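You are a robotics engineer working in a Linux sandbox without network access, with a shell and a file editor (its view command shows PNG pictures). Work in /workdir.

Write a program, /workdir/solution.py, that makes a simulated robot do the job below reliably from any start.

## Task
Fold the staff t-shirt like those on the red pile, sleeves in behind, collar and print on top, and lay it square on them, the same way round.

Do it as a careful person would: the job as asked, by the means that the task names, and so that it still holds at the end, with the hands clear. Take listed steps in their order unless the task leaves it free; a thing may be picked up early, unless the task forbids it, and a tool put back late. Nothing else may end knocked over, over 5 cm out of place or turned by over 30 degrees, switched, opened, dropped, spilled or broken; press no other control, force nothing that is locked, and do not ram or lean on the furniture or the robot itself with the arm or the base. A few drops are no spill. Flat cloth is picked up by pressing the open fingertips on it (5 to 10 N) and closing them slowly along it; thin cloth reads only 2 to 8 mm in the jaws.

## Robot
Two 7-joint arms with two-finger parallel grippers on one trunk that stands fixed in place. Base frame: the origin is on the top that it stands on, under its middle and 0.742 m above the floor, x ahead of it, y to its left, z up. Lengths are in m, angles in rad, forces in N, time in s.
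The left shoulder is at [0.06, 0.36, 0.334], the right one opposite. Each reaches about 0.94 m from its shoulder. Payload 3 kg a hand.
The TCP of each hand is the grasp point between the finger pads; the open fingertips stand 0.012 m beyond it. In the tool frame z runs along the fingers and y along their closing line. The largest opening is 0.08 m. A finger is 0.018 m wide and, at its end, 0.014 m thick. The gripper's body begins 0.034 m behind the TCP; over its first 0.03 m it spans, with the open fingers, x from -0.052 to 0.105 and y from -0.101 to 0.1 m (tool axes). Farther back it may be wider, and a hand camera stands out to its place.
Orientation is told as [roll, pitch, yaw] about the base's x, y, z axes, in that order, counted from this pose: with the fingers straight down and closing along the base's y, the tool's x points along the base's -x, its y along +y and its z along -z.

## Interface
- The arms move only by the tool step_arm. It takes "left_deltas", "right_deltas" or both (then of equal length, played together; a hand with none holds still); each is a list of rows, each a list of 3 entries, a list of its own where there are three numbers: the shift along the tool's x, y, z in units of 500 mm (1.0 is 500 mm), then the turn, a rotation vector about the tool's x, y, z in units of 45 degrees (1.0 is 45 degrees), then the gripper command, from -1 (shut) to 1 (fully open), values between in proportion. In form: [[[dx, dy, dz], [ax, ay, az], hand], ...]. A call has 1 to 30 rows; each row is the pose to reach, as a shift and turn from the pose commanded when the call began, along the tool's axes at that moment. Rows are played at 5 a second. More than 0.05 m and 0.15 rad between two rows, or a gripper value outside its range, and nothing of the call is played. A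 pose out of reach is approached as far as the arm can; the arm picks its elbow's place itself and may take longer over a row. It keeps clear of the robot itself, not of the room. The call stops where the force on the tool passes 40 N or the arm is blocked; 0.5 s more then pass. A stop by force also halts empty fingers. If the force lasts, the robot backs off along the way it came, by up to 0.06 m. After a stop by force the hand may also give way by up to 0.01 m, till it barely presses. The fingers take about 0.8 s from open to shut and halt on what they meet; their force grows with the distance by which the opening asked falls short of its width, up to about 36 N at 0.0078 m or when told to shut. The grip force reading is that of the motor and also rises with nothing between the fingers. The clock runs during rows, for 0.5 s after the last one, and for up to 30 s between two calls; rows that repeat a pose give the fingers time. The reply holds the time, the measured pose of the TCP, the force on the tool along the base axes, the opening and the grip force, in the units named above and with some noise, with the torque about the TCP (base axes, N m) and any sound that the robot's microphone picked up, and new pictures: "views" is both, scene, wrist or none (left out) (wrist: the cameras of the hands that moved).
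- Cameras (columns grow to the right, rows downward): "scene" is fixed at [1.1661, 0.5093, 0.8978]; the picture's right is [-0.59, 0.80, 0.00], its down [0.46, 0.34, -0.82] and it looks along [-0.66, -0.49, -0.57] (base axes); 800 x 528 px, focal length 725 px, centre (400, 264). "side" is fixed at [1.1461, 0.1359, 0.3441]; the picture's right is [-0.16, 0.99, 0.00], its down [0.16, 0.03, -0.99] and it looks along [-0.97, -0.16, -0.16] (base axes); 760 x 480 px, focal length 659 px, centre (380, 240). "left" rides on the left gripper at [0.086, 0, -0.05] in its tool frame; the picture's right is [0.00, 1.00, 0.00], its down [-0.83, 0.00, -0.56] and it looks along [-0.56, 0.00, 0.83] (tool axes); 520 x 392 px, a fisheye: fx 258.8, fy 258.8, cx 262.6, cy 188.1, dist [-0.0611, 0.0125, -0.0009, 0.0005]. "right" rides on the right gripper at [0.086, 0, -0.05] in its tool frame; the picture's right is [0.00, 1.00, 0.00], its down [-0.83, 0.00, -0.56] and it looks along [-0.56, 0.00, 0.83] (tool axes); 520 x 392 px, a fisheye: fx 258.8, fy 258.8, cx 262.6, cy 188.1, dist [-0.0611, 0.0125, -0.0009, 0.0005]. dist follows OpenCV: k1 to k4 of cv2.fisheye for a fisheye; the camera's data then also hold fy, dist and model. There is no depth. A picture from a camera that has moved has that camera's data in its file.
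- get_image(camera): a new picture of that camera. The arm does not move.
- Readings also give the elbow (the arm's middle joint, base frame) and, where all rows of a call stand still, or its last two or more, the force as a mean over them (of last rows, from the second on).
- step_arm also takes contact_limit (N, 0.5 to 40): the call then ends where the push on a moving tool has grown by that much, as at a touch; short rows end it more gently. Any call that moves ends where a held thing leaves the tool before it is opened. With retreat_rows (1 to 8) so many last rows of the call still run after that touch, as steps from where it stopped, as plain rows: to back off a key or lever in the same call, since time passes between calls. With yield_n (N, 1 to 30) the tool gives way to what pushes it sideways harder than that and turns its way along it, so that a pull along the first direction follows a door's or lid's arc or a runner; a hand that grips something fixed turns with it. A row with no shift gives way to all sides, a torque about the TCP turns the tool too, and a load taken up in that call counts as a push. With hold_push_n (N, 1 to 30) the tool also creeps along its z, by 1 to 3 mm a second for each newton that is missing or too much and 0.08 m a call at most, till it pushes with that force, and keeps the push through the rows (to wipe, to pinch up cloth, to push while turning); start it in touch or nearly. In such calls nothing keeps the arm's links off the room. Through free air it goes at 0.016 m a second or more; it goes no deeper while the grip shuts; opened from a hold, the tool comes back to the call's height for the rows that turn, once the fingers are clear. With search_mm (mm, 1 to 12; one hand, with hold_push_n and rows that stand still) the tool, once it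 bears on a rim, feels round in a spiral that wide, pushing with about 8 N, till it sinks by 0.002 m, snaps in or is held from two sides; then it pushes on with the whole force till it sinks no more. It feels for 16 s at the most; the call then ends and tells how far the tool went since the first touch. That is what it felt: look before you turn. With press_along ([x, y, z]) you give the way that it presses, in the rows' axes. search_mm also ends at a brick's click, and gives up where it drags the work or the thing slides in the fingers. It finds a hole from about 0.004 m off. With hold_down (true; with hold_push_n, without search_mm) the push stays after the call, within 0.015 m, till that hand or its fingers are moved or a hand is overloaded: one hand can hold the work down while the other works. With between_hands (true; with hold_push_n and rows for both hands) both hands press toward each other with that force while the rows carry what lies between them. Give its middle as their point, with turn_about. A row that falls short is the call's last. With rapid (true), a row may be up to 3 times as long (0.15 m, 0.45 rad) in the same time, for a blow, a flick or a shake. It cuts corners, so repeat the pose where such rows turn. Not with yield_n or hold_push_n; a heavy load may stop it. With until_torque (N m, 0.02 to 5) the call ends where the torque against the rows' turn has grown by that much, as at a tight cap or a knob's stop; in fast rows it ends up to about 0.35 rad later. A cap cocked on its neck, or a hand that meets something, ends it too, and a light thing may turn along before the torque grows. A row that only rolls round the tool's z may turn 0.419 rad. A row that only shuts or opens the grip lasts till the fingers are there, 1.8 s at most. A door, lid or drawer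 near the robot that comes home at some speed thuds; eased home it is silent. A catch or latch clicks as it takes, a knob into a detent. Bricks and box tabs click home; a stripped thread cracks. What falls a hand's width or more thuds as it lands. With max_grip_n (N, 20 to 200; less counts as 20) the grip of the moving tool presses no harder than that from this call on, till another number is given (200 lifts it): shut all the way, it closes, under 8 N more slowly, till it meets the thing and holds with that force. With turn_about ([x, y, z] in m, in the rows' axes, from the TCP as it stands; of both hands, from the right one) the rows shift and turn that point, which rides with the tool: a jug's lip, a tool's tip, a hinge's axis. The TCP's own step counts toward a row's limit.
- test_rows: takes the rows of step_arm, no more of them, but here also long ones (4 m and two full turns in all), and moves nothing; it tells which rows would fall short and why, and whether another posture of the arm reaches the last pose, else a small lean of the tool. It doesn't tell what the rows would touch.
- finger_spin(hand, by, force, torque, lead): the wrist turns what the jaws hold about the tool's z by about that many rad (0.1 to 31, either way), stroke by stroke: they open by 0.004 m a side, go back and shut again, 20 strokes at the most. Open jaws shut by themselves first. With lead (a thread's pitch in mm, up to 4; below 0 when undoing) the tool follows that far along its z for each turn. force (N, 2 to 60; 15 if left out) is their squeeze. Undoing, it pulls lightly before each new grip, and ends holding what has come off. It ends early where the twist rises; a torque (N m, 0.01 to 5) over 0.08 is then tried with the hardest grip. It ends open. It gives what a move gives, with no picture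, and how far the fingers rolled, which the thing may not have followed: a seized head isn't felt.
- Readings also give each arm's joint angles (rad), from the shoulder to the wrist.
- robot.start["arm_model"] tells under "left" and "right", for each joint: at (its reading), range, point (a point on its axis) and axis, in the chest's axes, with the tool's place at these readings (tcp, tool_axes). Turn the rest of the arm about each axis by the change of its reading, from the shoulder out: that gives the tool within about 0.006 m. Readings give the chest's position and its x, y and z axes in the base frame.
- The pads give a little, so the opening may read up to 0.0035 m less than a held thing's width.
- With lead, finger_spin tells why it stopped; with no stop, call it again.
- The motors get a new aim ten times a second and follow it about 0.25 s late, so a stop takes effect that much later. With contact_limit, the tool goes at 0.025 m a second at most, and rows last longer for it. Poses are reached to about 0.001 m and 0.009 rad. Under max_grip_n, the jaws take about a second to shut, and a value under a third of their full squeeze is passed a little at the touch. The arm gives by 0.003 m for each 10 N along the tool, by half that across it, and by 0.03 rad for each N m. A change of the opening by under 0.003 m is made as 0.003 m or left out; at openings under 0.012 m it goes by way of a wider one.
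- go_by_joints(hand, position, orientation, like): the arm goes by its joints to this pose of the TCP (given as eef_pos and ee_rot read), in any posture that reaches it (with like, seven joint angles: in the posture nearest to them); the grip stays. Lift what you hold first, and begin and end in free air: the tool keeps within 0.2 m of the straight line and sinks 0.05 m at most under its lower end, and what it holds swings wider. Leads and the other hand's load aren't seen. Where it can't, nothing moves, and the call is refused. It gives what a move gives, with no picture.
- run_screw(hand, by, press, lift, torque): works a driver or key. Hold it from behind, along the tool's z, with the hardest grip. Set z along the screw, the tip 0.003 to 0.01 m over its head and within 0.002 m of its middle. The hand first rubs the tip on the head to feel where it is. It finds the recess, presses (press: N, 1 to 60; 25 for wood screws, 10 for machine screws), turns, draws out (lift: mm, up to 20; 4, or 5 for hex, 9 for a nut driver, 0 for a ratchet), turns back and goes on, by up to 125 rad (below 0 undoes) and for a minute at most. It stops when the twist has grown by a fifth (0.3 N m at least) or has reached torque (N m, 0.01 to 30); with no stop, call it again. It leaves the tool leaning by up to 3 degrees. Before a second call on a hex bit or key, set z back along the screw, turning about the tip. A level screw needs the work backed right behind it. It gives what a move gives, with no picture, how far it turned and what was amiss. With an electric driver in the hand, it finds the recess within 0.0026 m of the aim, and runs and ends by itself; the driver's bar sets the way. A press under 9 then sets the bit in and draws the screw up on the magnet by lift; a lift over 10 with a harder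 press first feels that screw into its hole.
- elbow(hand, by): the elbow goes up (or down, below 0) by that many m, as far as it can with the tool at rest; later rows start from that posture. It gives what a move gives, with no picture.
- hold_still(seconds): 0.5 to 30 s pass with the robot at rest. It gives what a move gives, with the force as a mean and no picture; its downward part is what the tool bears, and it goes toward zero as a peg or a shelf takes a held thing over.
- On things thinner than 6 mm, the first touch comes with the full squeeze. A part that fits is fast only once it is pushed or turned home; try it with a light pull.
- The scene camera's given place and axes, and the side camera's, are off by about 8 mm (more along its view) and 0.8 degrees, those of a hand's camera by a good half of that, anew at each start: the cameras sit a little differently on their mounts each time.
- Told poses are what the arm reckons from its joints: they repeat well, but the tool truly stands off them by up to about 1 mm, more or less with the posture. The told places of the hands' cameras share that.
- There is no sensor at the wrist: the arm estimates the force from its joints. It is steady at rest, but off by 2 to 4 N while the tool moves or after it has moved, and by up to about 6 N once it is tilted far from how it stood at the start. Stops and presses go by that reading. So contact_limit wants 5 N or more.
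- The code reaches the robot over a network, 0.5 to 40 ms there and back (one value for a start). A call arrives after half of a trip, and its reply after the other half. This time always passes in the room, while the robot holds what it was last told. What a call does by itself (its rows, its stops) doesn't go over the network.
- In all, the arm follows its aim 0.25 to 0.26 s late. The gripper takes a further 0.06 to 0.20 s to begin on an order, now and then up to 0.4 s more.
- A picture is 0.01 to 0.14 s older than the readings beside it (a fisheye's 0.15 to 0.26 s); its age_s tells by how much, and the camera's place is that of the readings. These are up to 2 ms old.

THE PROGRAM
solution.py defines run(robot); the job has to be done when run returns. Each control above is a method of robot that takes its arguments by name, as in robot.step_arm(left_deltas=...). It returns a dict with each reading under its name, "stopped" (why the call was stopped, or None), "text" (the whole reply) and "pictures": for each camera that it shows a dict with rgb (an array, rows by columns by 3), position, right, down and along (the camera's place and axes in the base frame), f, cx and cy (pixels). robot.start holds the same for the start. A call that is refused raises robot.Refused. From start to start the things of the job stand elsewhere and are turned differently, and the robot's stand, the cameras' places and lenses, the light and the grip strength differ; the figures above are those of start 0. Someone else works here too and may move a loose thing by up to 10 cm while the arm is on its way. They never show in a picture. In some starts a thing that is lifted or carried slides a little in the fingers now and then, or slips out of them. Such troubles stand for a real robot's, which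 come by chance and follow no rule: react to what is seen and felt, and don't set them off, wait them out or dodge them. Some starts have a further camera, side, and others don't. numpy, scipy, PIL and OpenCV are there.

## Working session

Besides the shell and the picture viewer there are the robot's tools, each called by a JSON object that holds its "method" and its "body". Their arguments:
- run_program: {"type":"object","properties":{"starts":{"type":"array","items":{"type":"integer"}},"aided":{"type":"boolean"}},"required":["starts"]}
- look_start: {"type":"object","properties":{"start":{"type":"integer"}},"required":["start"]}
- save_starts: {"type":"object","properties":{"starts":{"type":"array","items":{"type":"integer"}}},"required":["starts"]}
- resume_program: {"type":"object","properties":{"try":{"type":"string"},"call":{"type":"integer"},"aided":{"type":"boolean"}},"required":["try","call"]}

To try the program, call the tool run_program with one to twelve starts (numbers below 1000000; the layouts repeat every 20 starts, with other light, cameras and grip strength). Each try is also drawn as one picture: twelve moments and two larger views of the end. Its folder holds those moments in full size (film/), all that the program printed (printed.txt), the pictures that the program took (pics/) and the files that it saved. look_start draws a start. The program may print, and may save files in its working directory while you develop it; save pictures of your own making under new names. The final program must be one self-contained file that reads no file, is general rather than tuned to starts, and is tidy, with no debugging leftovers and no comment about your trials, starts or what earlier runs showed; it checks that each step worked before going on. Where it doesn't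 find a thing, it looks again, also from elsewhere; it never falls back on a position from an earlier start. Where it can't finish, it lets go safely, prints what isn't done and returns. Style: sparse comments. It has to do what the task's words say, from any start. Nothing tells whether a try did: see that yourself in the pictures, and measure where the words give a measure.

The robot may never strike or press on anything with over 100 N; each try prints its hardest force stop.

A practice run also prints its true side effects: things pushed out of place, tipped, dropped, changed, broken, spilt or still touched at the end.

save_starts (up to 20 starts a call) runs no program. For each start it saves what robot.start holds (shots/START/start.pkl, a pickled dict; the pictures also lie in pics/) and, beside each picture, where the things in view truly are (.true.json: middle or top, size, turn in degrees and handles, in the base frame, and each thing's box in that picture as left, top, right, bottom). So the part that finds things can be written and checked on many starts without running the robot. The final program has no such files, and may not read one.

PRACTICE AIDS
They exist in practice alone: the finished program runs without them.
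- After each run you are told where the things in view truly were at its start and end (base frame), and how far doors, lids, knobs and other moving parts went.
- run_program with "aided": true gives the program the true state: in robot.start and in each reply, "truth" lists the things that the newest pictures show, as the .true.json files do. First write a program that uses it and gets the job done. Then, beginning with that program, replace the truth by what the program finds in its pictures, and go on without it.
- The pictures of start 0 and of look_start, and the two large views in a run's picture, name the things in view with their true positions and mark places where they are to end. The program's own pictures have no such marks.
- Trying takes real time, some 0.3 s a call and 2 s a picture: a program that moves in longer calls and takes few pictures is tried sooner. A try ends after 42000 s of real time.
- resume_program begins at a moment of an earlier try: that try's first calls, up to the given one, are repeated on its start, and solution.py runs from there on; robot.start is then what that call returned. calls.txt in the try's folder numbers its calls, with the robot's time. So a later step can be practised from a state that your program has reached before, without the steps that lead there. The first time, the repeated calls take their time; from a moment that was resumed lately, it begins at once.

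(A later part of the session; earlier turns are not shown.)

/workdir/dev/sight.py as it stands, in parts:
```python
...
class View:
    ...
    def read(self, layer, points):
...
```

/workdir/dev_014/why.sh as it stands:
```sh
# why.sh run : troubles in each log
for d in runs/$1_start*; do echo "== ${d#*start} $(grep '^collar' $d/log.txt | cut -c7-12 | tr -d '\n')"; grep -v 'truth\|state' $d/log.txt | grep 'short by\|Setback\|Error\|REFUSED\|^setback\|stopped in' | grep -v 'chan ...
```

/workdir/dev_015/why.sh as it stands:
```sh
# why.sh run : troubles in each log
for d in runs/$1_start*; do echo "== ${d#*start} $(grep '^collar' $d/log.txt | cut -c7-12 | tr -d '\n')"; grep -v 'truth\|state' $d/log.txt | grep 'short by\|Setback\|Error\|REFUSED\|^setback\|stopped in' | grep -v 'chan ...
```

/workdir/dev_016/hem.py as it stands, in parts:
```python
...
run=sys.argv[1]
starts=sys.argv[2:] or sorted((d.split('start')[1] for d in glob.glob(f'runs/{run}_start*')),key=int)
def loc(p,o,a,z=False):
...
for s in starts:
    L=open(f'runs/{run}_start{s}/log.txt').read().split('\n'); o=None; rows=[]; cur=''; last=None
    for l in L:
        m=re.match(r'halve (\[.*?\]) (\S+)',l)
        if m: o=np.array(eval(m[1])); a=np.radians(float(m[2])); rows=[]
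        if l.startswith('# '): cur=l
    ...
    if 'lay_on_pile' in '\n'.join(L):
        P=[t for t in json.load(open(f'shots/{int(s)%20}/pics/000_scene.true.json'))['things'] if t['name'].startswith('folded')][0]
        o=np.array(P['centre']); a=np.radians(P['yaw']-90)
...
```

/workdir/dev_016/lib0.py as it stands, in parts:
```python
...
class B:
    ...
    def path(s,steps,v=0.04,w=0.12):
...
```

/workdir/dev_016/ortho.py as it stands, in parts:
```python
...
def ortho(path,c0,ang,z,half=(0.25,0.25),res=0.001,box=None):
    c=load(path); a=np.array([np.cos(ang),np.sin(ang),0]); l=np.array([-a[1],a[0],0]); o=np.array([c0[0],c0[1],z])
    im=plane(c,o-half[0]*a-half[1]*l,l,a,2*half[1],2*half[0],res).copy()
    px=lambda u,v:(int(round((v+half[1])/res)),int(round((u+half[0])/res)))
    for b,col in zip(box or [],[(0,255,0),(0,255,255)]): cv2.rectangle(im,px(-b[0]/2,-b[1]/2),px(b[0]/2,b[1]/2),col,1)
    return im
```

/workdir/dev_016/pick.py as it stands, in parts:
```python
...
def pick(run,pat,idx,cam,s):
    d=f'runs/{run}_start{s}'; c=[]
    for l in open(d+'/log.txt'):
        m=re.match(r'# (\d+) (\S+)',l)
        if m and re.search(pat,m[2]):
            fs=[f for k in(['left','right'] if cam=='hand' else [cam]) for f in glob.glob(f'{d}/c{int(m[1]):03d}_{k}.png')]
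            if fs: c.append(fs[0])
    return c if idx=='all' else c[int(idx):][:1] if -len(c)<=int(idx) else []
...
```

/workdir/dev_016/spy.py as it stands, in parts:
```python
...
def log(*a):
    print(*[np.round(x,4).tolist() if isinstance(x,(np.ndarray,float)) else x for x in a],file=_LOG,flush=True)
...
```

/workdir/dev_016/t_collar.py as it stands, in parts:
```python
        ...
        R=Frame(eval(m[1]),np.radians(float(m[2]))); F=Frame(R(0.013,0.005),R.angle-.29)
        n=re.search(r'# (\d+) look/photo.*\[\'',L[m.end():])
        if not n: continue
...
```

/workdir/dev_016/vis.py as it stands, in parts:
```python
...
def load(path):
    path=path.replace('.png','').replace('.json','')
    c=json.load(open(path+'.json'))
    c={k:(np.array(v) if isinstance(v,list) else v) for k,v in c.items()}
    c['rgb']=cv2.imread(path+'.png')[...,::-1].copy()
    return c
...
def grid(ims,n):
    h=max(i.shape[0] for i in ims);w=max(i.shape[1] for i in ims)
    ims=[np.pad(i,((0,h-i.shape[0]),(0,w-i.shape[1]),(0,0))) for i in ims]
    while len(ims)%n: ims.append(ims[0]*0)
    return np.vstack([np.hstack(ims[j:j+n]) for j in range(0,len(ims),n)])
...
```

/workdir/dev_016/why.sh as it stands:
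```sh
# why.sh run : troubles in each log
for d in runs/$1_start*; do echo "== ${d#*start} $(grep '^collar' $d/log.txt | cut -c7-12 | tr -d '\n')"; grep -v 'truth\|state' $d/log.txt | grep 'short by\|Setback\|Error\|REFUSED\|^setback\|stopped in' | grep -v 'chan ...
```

{"method": "run_program", "body": {"starts": [2,5,12,17,4,16,8,9,3,19,15,13], "aided": true}}

```text
start 2: the program ran to its end; ended at 153 s after 52 calls; force stops 0; side effects: none; picture: runs/017_start2/film.png
truly, at the start (base frame, m): staff t-shirt middle [0.311, 0.008, 0.043], its own corners (two of the hem, then the upper outer ends) [[0.233, 0.062, 0.004], [0.331, 0.015, 0.001], [0.168, -0.036, 0.011], [0.297, 0.098, 0.0]], the middle of its top edge [0.374, -0.088, 0.004], 12% lying open; folded staff t-shirt middle [0.545, -0.277, 0.028], turned 153.0 degrees; folded staff t-shirt middle [0.542, -0.27, 0.009], turned 150.0 degrees
truly, at the end (base frame, m): staff t-shirt middle [0.568, -0.25, 0.053], its own corners (two of the hem, then the upper outer ends) [[0.502, -0.282, 0.041], [0.409, -0.349, 0.041], [0.508, -0.341, 0.043], [0.521, -0.226, 0.039]], the middle of its top edge [0.528, -0.432, 0.04], 30% lying open; folded staff t-shirt middle [0.545, -0.277, 0.028], turned 153.0 degrees; folded staff t-shirt middle [0.542, -0.27, 0.009], turned 150.0 degrees

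start 5: the program ran to its end; ended at 160 s after 52 calls; force stops 0; side effects: none; picture: runs/017_start5/film.png
truly, at the start (base frame, m): staff t-shirt middle [0.421, -0.047, 0.037], its own corners (two of the hem, then the upper outer ends) [[0.351, 0.016, -0.002], [0.443, -0.042, -0.006], [0.274, -0.074, 0.004], [0.418, 0.045, -0.006]], the middle of its top edge [0.472, -0.149, -0.002], 12% lying open; folded staff t-shirt middle [0.56, -0.357, 0.022], turned 132.0 degrees; folded staff t-shirt middle [0.56, -0.349, 0.003], turned 130.0 degrees
truly, at the end (base frame, m): staff t-shirt middle [0.592, -0.334, 0.049], its own corners (two of the hem, then the upper outer ends) [[0.485, -0.427, 0.034], [0.499, -0.378, 0.039], [0.606, -0.372, 0.064], [0.512, -0.393, 0.035]], the middle of its top edge [0.449, -0.423, 0.034], 25% lying open; folded staff t-shirt middle [0.56, -0.357, 0.022], turned 132.0 degrees; folded staff t-shirt middle [0.56, -0.349, 0.003], turned 130.0 degrees

start 12: the program ran to its end; ended at 145 s after 51 calls; force stops 0; side effects: none; picture: runs/017_start12/film.png
truly, at the start (base frame, m): staff t-shirt middle [0.333, 0.055, 0.038], its own corners (two of the hem, then the upper outer ends) [[0.25, 0.102, -0.001], [0.353, 0.065, -0.004], [0.195, -0.002, 0.006], [0.31, 0.144, -0.005]], the middle of its top edge [0.405, -0.034, -0.001], 12% lying open; folded staff t-shirt middle [0.595, -0.189, 0.024], turned 155.0 degrees; folded staff t-shirt middle [0.592, -0.182, 0.004], turned 152.0 degrees
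truly, at the end (base frame, m): staff t-shirt middle [0.613, -0.179, 0.048], its own corners (two of the hem, then the upper outer ends) [[0.536, -0.236, 0.035], [0.504, -0.259, 0.039], [0.634, -0.236, 0.051], [0.549, -0.245, 0.034]], the middle of its top edge [0.529, -0.338, 0.035], 28% lying open; folded staff t-shirt middle [0.595, -0.189, 0.024], turned 155.0 degrees; folded staff t-shirt middle [0.592, -0.182, 0.004], turned 152.0 degrees

start 17: the program ran to its end; ended at 164 s after 53 calls; force stops 0; side effects: none; picture: runs/017_start17/film.png
truly, at the start (base frame, m): staff t-shirt middle [0.3, -0.039, 0.036], its own corners (two of the hem, then the upper outer ends) [[0.377, -0.094, -0.003], [0.279, -0.046, -0.006], [0.443, 0.004, 0.004], [0.313, -0.129, -0.007]], the middle of its top edge [0.238, 0.057, -0.003], 12% lying open; folded staff t-shirt middle [0.515, -0.348, 0.021], turned 131.0 degrees; folded staff t-shirt middle [0.515, -0.34, 0.002], turned 129.0 degrees
truly, at the end (base frame, m): staff t-shirt middle [0.573, -0.332, 0.045], its own corners (two of the hem, then the upper outer ends) [[0.571, -0.261, 0.033], [0.64, -0.333, 0.038], [0.504, -0.405, 0.037], [0.471, -0.355, 0.032]], the middle of its top edge [0.394, -0.46, 0.033], 31% lying open; folded staff t-shirt middle [0.515, -0.348, 0.021], turned 131.0 degrees; folded staff t-shirt middle [0.515, -0.34, 0.002], turned 129.0 degrees

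start 4: the program ran to its end; ended at 157 s after 51 calls; force stops 0; side effects: none; picture: runs/017_start4/film.png
truly, at the start (base frame, m): staff t-shirt middle [0.311, -0.072, 0.041], its own corners (two of the hem, then the upper outer ends) [[0.378, -0.138, 0.002], [0.29, -0.076, -0.001], [0.459, -0.052, 0.009], [0.31, -0.163, -0.002]], the middle of its top edge [0.265, 0.033, 0.002], 12% lying open; folded staff t-shirt middle [0.505, -0.331, 0.027], turned 145.0 degrees; folded staff t-shirt middle [0.503, -0.323, 0.007], turned 142.0 degrees
truly, at the end (base frame, m): staff t-shirt middle [0.554, -0.3, 0.05], its own corners (two of the hem, then the upper outer ends) [[0.509, -0.244, 0.038], [0.645, -0.306, 0.046], [0.522, -0.403, 0.042], [0.455, -0.341, 0.037]], the middle of its top edge [0.415, -0.459, 0.039], 30% lying open; folded staff t-shirt middle [0.504, -0.331, 0.027], turned 145.0 degrees; folded staff t-shirt middle [0.503, -0.323, 0.007], turned 142.0 degrees

start 16: the program ran to its end; ended at 153 s after 52 calls; force stops 0; side effects: none; picture: runs/017_start16/film.png
truly, at the start (base frame, m): staff t-shirt middle [0.303, 0.069, 0.041], its own corners (two of the hem, then the upper outer ends) [[0.219, 0.112, 0.002], [0.322, 0.079, -0.001], [0.167, 0.006, 0.009], [0.277, 0.157, -0.001]], the middle of its top edge [0.378, -0.017, 0.002], 12% lying open; folded staff t-shirt middle [0.558, -0.231, 0.027], turned 157.0 degrees; folded staff t-shirt middle [0.555, -0.224, 0.007], turned 154.0 degrees
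truly, at the end (base frame, m): staff t-shirt middle [0.573, -0.214, 0.053], its own corners (two of the hem, then the upper outer ends) [[0.514, -0.275, 0.053], [0.479, -0.309, 0.038], [0.569, -0.237, 0.07], [0.527, -0.25, 0.038]], the middle of its top edge [0.51, -0.376, 0.041], 28% lying open; folded staff t-shirt middle [0.558, -0.231, 0.027], turned 157.0 degrees; folded staff t-shirt middle [0.555, -0.224, 0.007], turned 154.0 degrees

start 8: the program ran to its end; ended at 155 s after 54 calls; force stops 0; side effects: none; picture: runs/017_start8/film.png
truly, at the start (base frame, m): staff t-shirt middle [0.376, 0.064, 0.035], its own corners (two of the hem, then the upper outer ends) [[0.398, -0.028, -0.004], [0.356, 0.072, -0.007], [0.512, 0.002, 0.003], [0.327, -0.013, -0.008]], the middle of its top edge [0.393, 0.177, -0.004], 12% lying open; folded staff t-shirt middle [0.399, -0.299, 0.021], turned 89.0 degrees; folded staff t-shirt middle [0.404, -0.293, 0.001], turned 87.0 degrees
truly, at the end (base frame, m): staff t-shirt middle [0.412, -0.313, 0.042], its own corners (two of the hem, then the upper outer ends) [[0.299, -0.328, 0.032], [0.277, -0.259, 0.036], [0.344, -0.356, 0.042], [0.363, -0.28, 0.032]], the middle of its top edge [0.227, -0.289, 0.032], 30% lying open; folded staff t-shirt middle [0.398, -0.3, 0.021], turned 89.0 degrees; folded staff t-shirt middle [0.404, -0.294, 0.001], turned 86.0 degrees

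start 9: the program ran to its end; ended at 159 s after 53 calls; force stops 0; side effects: none; picture: runs/017_start9/film.png
truly, at the start (base frame, m): staff t-shirt middle [0.424, 0.104, 0.038], its own corners (two of the hem, then the upper outer ends) [[0.421, 0.198, -0.001], [0.442, 0.092, -0.004], [0.303, 0.192, 0.006], [0.488, 0.169, -0.004]], the middle of its top edge [0.384, -0.004, -0.001], 12% lying open; folded staff t-shirt middle [0.355, -0.214, 0.024], turned 81.0 degrees; folded staff t-shirt middle [0.361, -0.209, 0.004], turned 79.0 degrees
truly, at the end (base frame, m): staff t-shirt middle [0.396, -0.242, 0.046], its own corners (two of the hem, then the upper outer ends) [[0.415, -0.276, 0.053], [0.527, -0.314, 0.033], [0.216, -0.156, 0.049], [0.371, -0.223, 0.035]], the middle of its top edge [0.158, -0.267, 0.04], 34% lying open; folded staff t-shirt middle [0.354, -0.214, 0.024], turned 81.0 degrees; folded staff t-shirt middle [0.361, -0.209, 0.004], turned 79.0 degrees

start 3: the program ran to its end; ended at 150 s after 53 calls; force stops 0; side effects: none; picture: runs/017_start3/film.png
truly, at the start (base frame, m): staff t-shirt middle [0.412, 0.079, 0.038], its own corners (two of the hem, then the upper outer ends) [[0.389, 0.171, -0.001], [0.433, 0.072, -0.004], [0.275, 0.138, 0.006], [0.46, 0.157, -0.004]], the middle of its top edge [0.398, -0.034, -0.001], 12% lying open; folded staff t-shirt middle [0.36, -0.266, 0.024], turned 89.0 degrees; folded staff t-shirt middle [0.365, -0.26, 0.004], turned 86.0 degrees
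truly, at the end (base frame, m): staff t-shirt middle [0.371, -0.277, 0.046], its own corners (two of the hem, then the upper outer ends) [[0.242, -0.283, 0.038], [0.238, -0.22, 0.035], [0.314, -0.315, 0.045], [0.32, -0.237, 0.035]], the middle of its top edge [0.197, -0.265, 0.036], 29% lying open; folded staff t-shirt middle [0.36, -0.266, 0.024], turned 89.0 degrees; folded staff t-shirt middle [0.365, -0.26, 0.004], turned 86.0 degrees

start 19: the program ran to its end; ended at 160 s after 53 calls; force stops 0; side effects: none; picture: runs/017_start19/film.png
truly, at the start (base frame, m): staff t-shirt middle [0.495, 0.132, 0.043], its own corners (two of the hem, then the upper outer ends) [[0.491, 0.227, 0.004], [0.514, 0.121, 0.001], [0.373, 0.218, 0.011], [0.558, 0.199, 0.0]], the middle of its top edge [0.458, 0.024, 0.004], 12% lying open; folded staff t-shirt middle [0.357, -0.151, 0.028], turned 90.0 degrees; folded staff t-shirt middle [0.362, -0.145, 0.009], turned 88.0 degrees
truly, at the end (base frame, m): staff t-shirt middle [0.395, -0.174, 0.053], its own corners (two of the hem, then the upper outer ends) [[0.476, -0.086, 0.04], [0.556, -0.269, 0.052], [0.279, -0.195, 0.049], [0.27, -0.107, 0.043]], the middle of its top edge [0.165, -0.147, 0.032], 32% lying open; folded staff t-shirt middle [0.357, -0.151, 0.029], turned 90.0 degrees; folded staff t-shirt middle [0.362, -0.145, 0.009], turned 88.0 degrees

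start 15: the program ran to its end; ended at 152 s after 53 calls; force stops 0; side effects: none; picture: runs/017_start15/film.png
truly, at the start (base frame, m): staff t-shirt middle [0.374, 0.199, 0.035], its own corners (two of the hem, then the upper outer ends) [[0.345, 0.288, -0.004], [0.395, 0.192, -0.007], [0.233, 0.248, 0.003], [0.417, 0.28, -0.007]], the middle of its top edge [0.368, 0.085, -0.004], 12% lying open; folded staff t-shirt middle [0.329, -0.141, 0.021], turned 117.0 degrees; folded staff t-shirt middle [0.331, -0.133, 0.002], turned 115.0 degrees
truly, at the end (base frame, m): staff t-shirt middle [0.386, -0.131, 0.046], its own corners (two of the hem, then the upper outer ends) [[0.356, -0.066, 0.033], [0.489, -0.169, 0.05], [0.326, -0.196, 0.039], [0.274, -0.121, 0.032]], the middle of its top edge [0.186, -0.215, 0.033], 30% lying open; folded staff t-shirt middle [0.329, -0.141, 0.021], turned 117.0 degrees; folded staff t-shirt middle [0.331, -0.133, 0.002], turned 115.0 degrees

start 13: the program ran to its end; ended at 163 s after 55 calls; force stops 0; side effects: none; picture: runs/017_start13/film.png
truly, at the start (base frame, m): staff t-shirt middle [0.396, 0.184, 0.034], its own corners (two of the hem, then the upper outer ends) [[0.374, 0.276, -0.005], [0.416, 0.176, -0.008], [0.259, 0.245, 0.002], [0.445, 0.261, -0.008]], the middle of its top edge [0.38, 0.071, -0.005], 12% lying open; folded staff t-shirt middle [0.359, -0.103, 0.02], turned 98.0 degrees; folded staff t-shirt middle [0.363, -0.097, 0.0], turned 95.0 degrees
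truly, at the end (base frame, m): staff t-shirt middle [0.35, -0.114, 0.042], its own corners (two of the hem, then the upper outer ends) [[0.2, -0.156, 0.037], [0.244, -0.07, 0.036], [0.31, -0.161, 0.04], [0.268, -0.077, 0.031]], the middle of its top edge [0.174, -0.117, 0.03], 28% lying open; folded staff t-shirt middle [0.359, -0.103, 0.02], turned 98.0 degrees; folded staff t-shirt middle [0.363, -0.097, 0.0], turned 95.0 degrees
```

```bash
cd /workdir; ls -d runs/017* | wc -l; [ -d dev_017 ] || cp -r dev dev_017; sh dev/why.sh 017 | cut -c1-250; grep -c MISSED runs/017_start*/log.txt | grep -v ':0'; python3 dev/hem.py 017 | cut -c1-170 | sed "s/'way': ((-0.03.*/V1/; s/'way': ((-0.06.*/V2/; s/ hand .*//"; grep '^hem' runs/017_start*/log.txt | cut -c1-70
```

```text
12
== 12  1.712 1.796
== 13  1.633 1.581
== 15  0.705 0.635
== 16  0.582 0.616
== 17  0.934 0.782
== 19  0.714 0.695
== 2  0.683 0.716
== 3  0.561 0.506
== 4  1.604 1.639
== 5  0.798 0.779
== 8  1.596 1.652
== 9  1.855 1.939
== 2 2 {'d': 0.145, 's': 0.014, 'p': 0, 'o': 0.05, V1
  hang H0(7,-25,6) H1(6,19,5) S2(3,23,51) S3(-1,-18,51) N(-5,1,62)
  half H0(4,-24) H1(3,18) S2(14,23) S3(18,-22) N(-0,-4) crease] 0.317 [0.353, 0.346, 0.318] 0.2407
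  end  H0(-2,4) H1(-13,9) S2(-7,0) S3(3,4) N(-15,-6) corners (-14,14) (-16,-13) (21,-12) (16,12) top 0.104 open 0.3
== 3 3 {'d': 0.145, 's': 0.014, 'p': 0, 'o': 0.05, V1
  hang H0(2,-24,6) H1(2,21,5) S2(-5,26,52) S3(-5,-19,52) N(-5,1,62)
  half H0(1,-23) H1(4,19) S2(13,21) S3(16,-20) N(-0,-2) crease] 0.337 [0.329, 0.332, 0.337] 0.2388
  end  H0(-12,-2) H1(-12,4) S2(-5,-5) S3(-4,3) N(-16,-0) corners (-16,-14) (17,-12) (17,12) (-15,14) top 0.078 open 0.29
== 4 4 {'d': 0.145, 's': 0.014, 'p': 0, 'o': 0.05, V2
  hang H0(4,-25,7) H1(-0,21,5) S2(-7,25,51) S3(-4,-18,51) N(-7,1,63)
  half H0(1,-24) H1(6,22) S2(17,22) S3(20,-21) N(4,-2) crease] 0.323 [0.319, 0.31, 0.323] 0.2365
  end  H0(7,5) H1(10,-10) S2(-5,-6) S3(-4,4) N(-16,0) corners (-15,12) (-14,-15) (22,-14) (17,13) top 0.09 open 0.3
== 5 5 {'d': 0.145, 's': 0.021, 'p': 0, 'o': 0.05, V2
  hang H0(2,-23,6) H1(4,21,6) S2(-5,23,51) S3(-4,-19,51) N(-7,2,65)
  half H0(2,-17) H1(10,26) S2(20,26) S3(21,-19) N(4,4) crease] 0.347 [0.341, 0.355, 0.346] 0.2626
  end  H0(-10,-0) H1(-6,3) S2(2,-4) S3(-6,1) N(-13,3) corners (-10,-15) (14,-14) (22,12) (-13,13) top 0.097 open 0.25
== 8 8 {'d': 0.145, 's': 0.014, 'p': 0.4, 'o': 0.05, V1
  hang H0(3,-25,8) H1(3,21,5) S2(-3,21,50) S3(-4,-20,53) N(-4,3,60)
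  half H0(3,-22) H1(7,22) S2(16,22) S3(14,-23) N(1,-0) crease] 0.354 [0.365, 0.212, 0.354] 0.251
  end  H0(-10,-3) H1(-12,4) S2(-5,-6) S3(-4,2) N(-17,1) corners (-15,-15) (18,-14) (17,12) (-16,14) top 0.076 open 0.3
== 9 9 {'d': 0.145, 's': 0.021, 'p': 0.4, 'o': 0.05, V2
  hang H0(3,-15,8) H1(-6,26,17) S2(-4,25,56) S3(-3,-24,54) N(-12,-5,54)
  half H0(8,-12) H1(25,28) S2(9,24) S3(14,-26) N(6,-7) crease] 0.386 [0.374, 0.372, 0.385] 0.2182
  end  H0(7,-5) H1(19,-7) S2(-15,4) S3(2,-1) N(-19,-8) corners (-19,-12) (25,-14) (19,13) (-15,13) top 0.083 open 0.34
== 12 12 {'d': 0.145, 's': 0.014, 'p': 0.4, 'o': 0.05, V2
  hang H0(2,-24,7) H1(-1,22,5) S2(-10,23,51) S3(-5,-18,52) N(-7,2,62)
  half H0(1,-21) H1(6,25) S2(11,29) S3(17,-16) N(1,2) crease] 0.33 [0.325, 0.315, 0.33] 0.2349
  end  H0(-7,3) H1(-10,5) S2(-3,-6) S3(-7,2) N(-16,-0) corners (-15,14) (-16,-13) (18,-11) (17,13) top 0.085 open 0.28
== 13 13 {'d': 0.145, 's': 0.021, 'p': 0.4, 'o': 0.05, V1
  hang H0(4,-21,6) H1(2,24,7) S2(-8,22,54) S3(-6,-19,53) N(-5,2,62)
  half H0(1,-20) H1(7,23) S2(10,26) S3(15,-19) N(0,-0) crease] 0.338 [0.329, 0.329, 0.338] 0.2365
  end  H0(-16,-3) H1(-11,5) S2(-6,-5) S3(-9,4) N(-19,1) corners (-20,-14) (14,-14) (17,12) (-14,15) top 0.068 open 0.28
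== 15 15 {'d': 0.145, 's': 0.014, 'p': 0.4, 'o': 0.05, V2
  hang H0(1,-24,6) H1(-1,22,5) S2(-7,24,50) S3(-5,-18,50) N(-8,2,64)
  half H0(1,-24) H1(3,22) S2(8,19) S3(16,-21) N(-1,-1) crease] 0.339 [0.307, 0.32, 0.34] 0.2354
  end  H0(6,5) H1(13,-10) S2(-3,-5) S3(-4,4) N(-16,-0) corners (-14,12) (-15,-15) (23,-13) (17,14) top 0.09 open 0.3
== 16 16 {'d': 0.145, 's': 0.021, 'p': 0, 'o': 0.05, V1
  hang H0(5,-23,5) H1(4,21,5) S2(1,25,51) S3(-4,-16,51) N(-4,1,65)
  half H0(4,-23) H1(3,21) S2(17,23) S3(18,-18) N(1,-2) crease] 0.324 [0.299, 0.315, 0.324] 0.2348
  end  H0(-6,2) H1(-10,4) S2(-0,-1) S3(-3,2) N(-15,-1) corners (-14,13) (-16,-12) (16,-13) (17,12) top 0.089 open 0.28
== 17 17 {'d': 0.145, 's': 0.021, 'p': 0.4, 'o': 0.05, V1
  hang H0(7,-25,6) H1(6,22,5) S2(-2,25,51) S3(-5,-19,52) N(-4,1,66)
  half H0(1,-22) H1(5,23) S2(15,23) S3(15,-19) N(1,-1) crease] 0.337 [0.314, 0.331, 0.337] 0.2389
  end  H0(10,3) H1(10,-7) S2(-5,-4) S3(-4,2) N(-16,-1) corners (-15,-14) (22,-15) (16,13) (-16,12) top 0.091 open 0.31
== 19 19 {'d': 0.145, 's': 0.021, 'p': 0, 'o': 0.05, V2
  hang H0(5,-18,6) H1(-3,26,12) S2(-7,26,57) S3(-5,-19,50) N(-7,0,63)
  half H0(7,-17) H1(17,27) S2(14,26) S3(21,-16) N(3,2) crease] 0.34 [0.322, 0.33, 0.341] 0.2096
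  end  H0(12,6) H1(20,-12) S2(-8,-4) S3(-9,4) N(-19,0) corners (-16,13) (-20,-13) (21,-13) (17,12) top 0.099 open 0.32
runs/017_start12/log.txt:hem [0.044, 0.252] [0.3229, -0.2055, -0.005]
runs/017_start13/log.txt:hem [0.046, 0.236] [0.2255, 0.0465, -0.005]
runs/017_start15/log.txt:hem [0.02, 0.221] [0.213, -0.0239, -0.005]
runs/017_start16/log.txt:hem [0.018, 0.225] [0.3115, -0.2509, -0.005]
runs/017_start17/log.txt:hem [0.039, 0.224] [0.314, -0.2446, -0.005]
runs/017_start19/log.txt:hem [0.12, 0.264] [0.3056, 0.21, -0.005]
runs/017_start2/log.txt:hem [0.005, 0.205] [0.2829, -0.2924, -0.005]
runs/017_start3/log.txt:hem [0.027, 0.215] [0.2146, -0.1191, -0.005]
runs/017_start4/log.txt:hem [0.051, 0.222] [0.2736, -0.2602, -0.005]
runs/017_start5/log.txt:hem [0.062, 0.257] [0.2709, -0.1964, -0.005]
runs/017_start8/log.txt:hem [0.051, 0.221] [0.2524, -0.047, -0.005]
runs/017_start9/log.txt:hem [nan, nan] [0.22, 0.08, -0.005]
```

```bash
cd /workdir && cat > dev/fin.py <<'E'
# fin.py run half|end|hem [starts]: rectified views with the true pile box -> v/a.jpg
import sys,re,ast,glob; sys.path.insert(0,'dev')
from vis import *; from ortho import ortho; from pick import *
run,what=sys.argv[1:3]; ims=[]
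for s in sys.argv[3:] or sorted((d.split('start')[1] for d in glob.glob(f'runs/{run}_start*')),key=int):
  try:
    d=f'runs/{run}_start{s}'; L=open(d+'/log.txt').read()
    P=[t for t in json.load(open(f'shots/{int(s)%20}/pics/000_scene.true.json'))['things'] if t['name'].startswith('folded')][0]
    def photo(upto): 
        n=int(re.findall(r'# (\d+) look/photo',L[:upto])[-1]); return glob.glob(f'{d}/c{n:03d}_[lr]*.png')[0]
    if what=='end': im=ortho(photo(None),P['centre'],np.radians(P['yaw']-90),.05,(.24,.2),box=[(.372,.286)])
    else:
        o,a=re.findall(r'\nhalve (\[.*?\]) (\S+)',L)[-1]; o=np.array(eval(o)); a=np.radians(float(a))
        if what=='half': o=np.array(eval(re.findall(r'\nhem \[.*?\] (\[.*?\])',L)[-1]))
        f=photo(L.rindex('\nhorn')) if what=='half' else pick(run,'halve',-1,'right',s)[0]
        im=ortho(f,o+.17*np.array([np.cos(a),np.sin(a),0]),a,.005,(.24,.32),box=[(.34,.286),(.34,.46)])
    cv2.putText(im,s,(5,25),0,.9,(0,255,0),2); ims.append(im)
  except Exception as e: print(s,repr(e))
cv2.imwrite('v/a.jpg',grid(ims,4 if what=='end' else 3)[...,::-1],[1,90])
E
python3 dev/fin.py 017 end; cp v/a.jpg v/b.jpg; python3 dev/fin.py 017 half
```

```text
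(no output)
```

View /workdir/v/b.jpg

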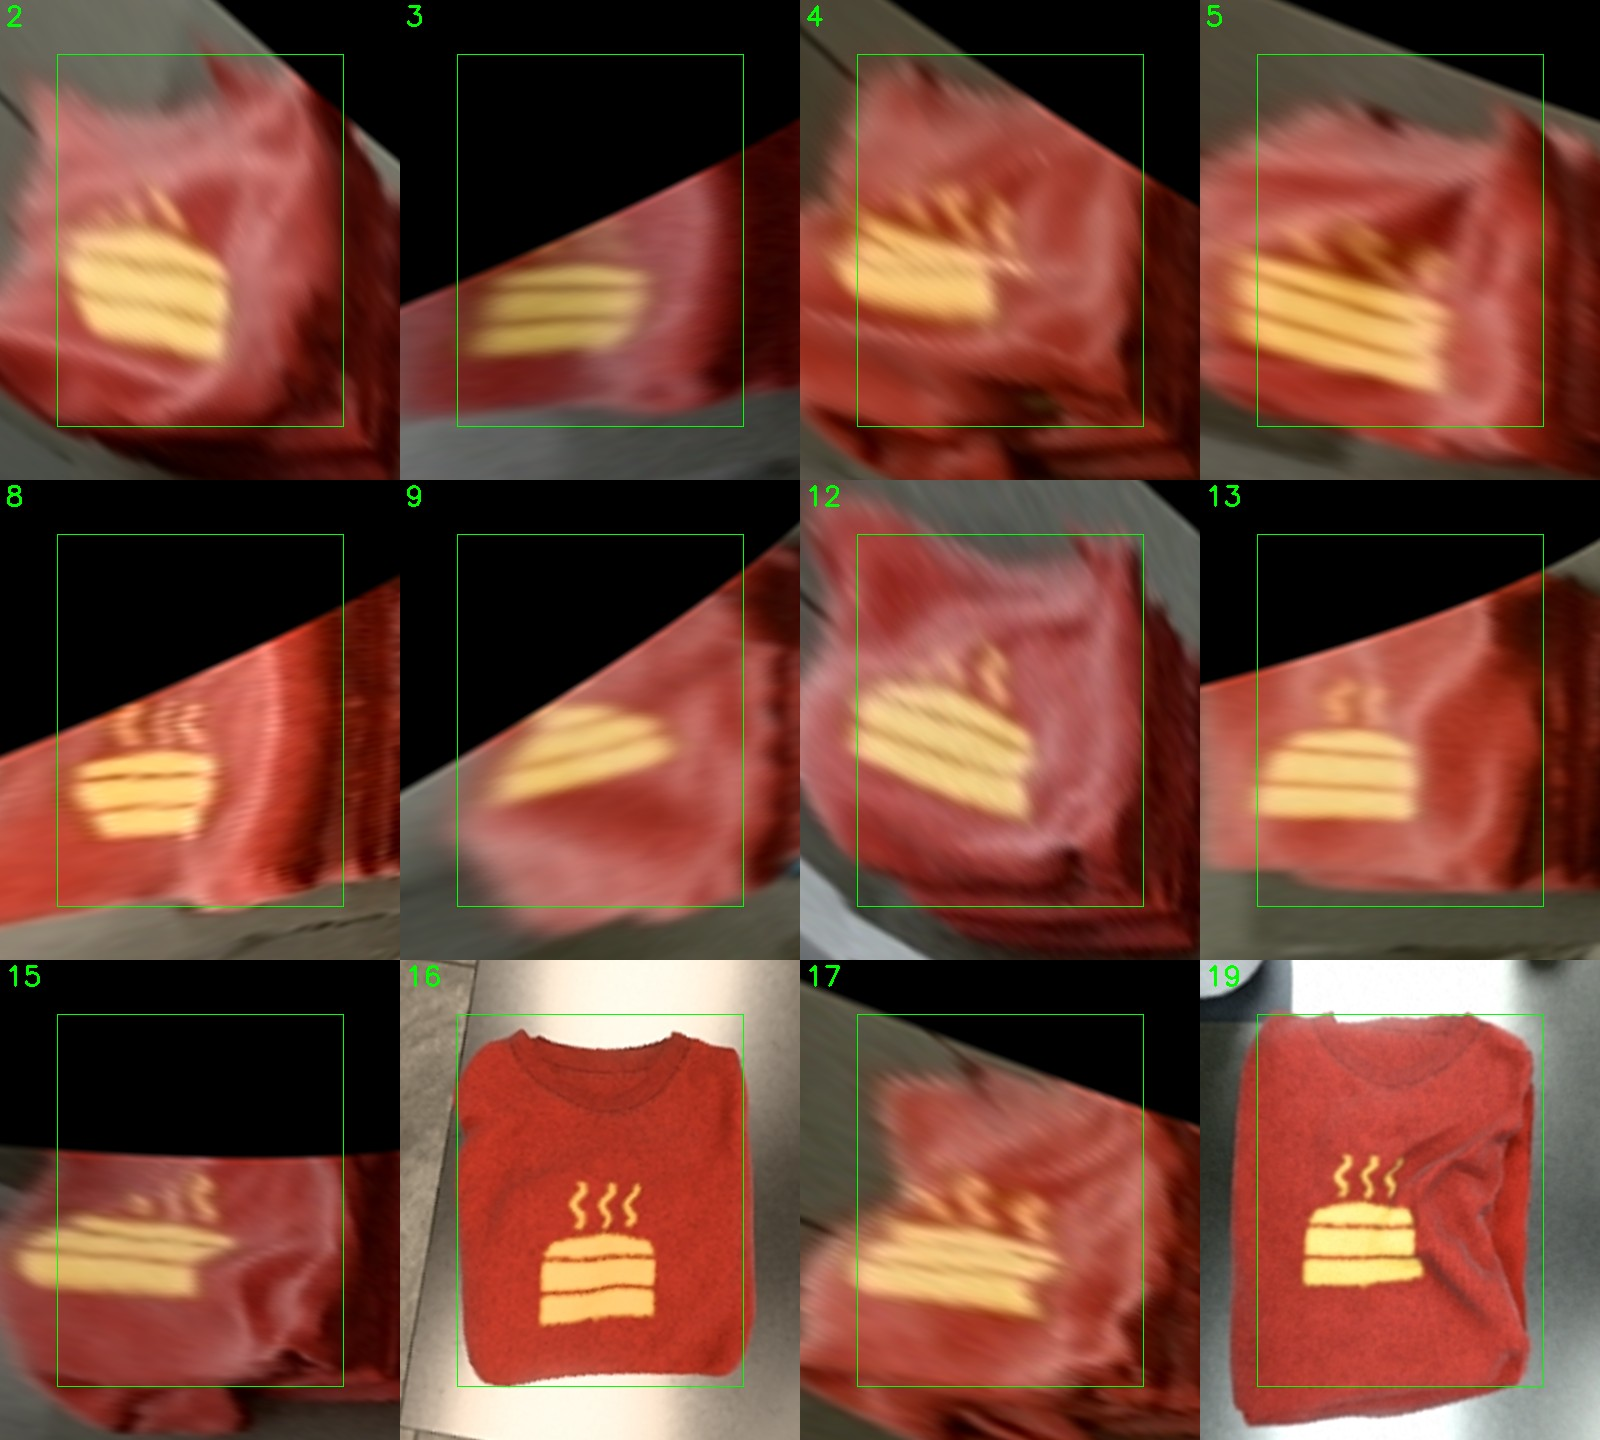

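View /workdir/v/a.jpg

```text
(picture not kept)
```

```bash
cd /workdir && wc -l dev/*.py
```

```text
    14 dev/diag.py
    14 dev/e1.py
    21 dev/e2.py
    40 dev/e3.py
    99 dev/e4.py
    22 dev/e5.py
   237 dev/e6.py
    25 dev/e7.py
    24 dev/e8.py
    66 dev/fake.py
    19 dev/fin.py
    11 dev/gap.py
    26 dev/hem.py
    16 dev/jl.py
   288 dev/job.py
   109 dev/lib0.py
    10 dev/mont.py
   165 dev/motion.py
     8 dev/ortho.py
    12 dev/patch.py
    21 dev/pick.py
    24 dev/pin.py
   138 dev/plan.py
   226 dev/sight.py
    32 dev/spy.py
    16 dev/st.py
    22 dev/t_collar.py
    26 dev/t_e8.py
     9 dev/t_low.py
    19 dev/t_plan.py
    14 dev/t_probe.py
    22 dev/t_stroke.py
    18 dev/t_survey.py
    15 dev/tops.py
    11 dev/tr.py
    35 dev/vis.py
  1874 total
```

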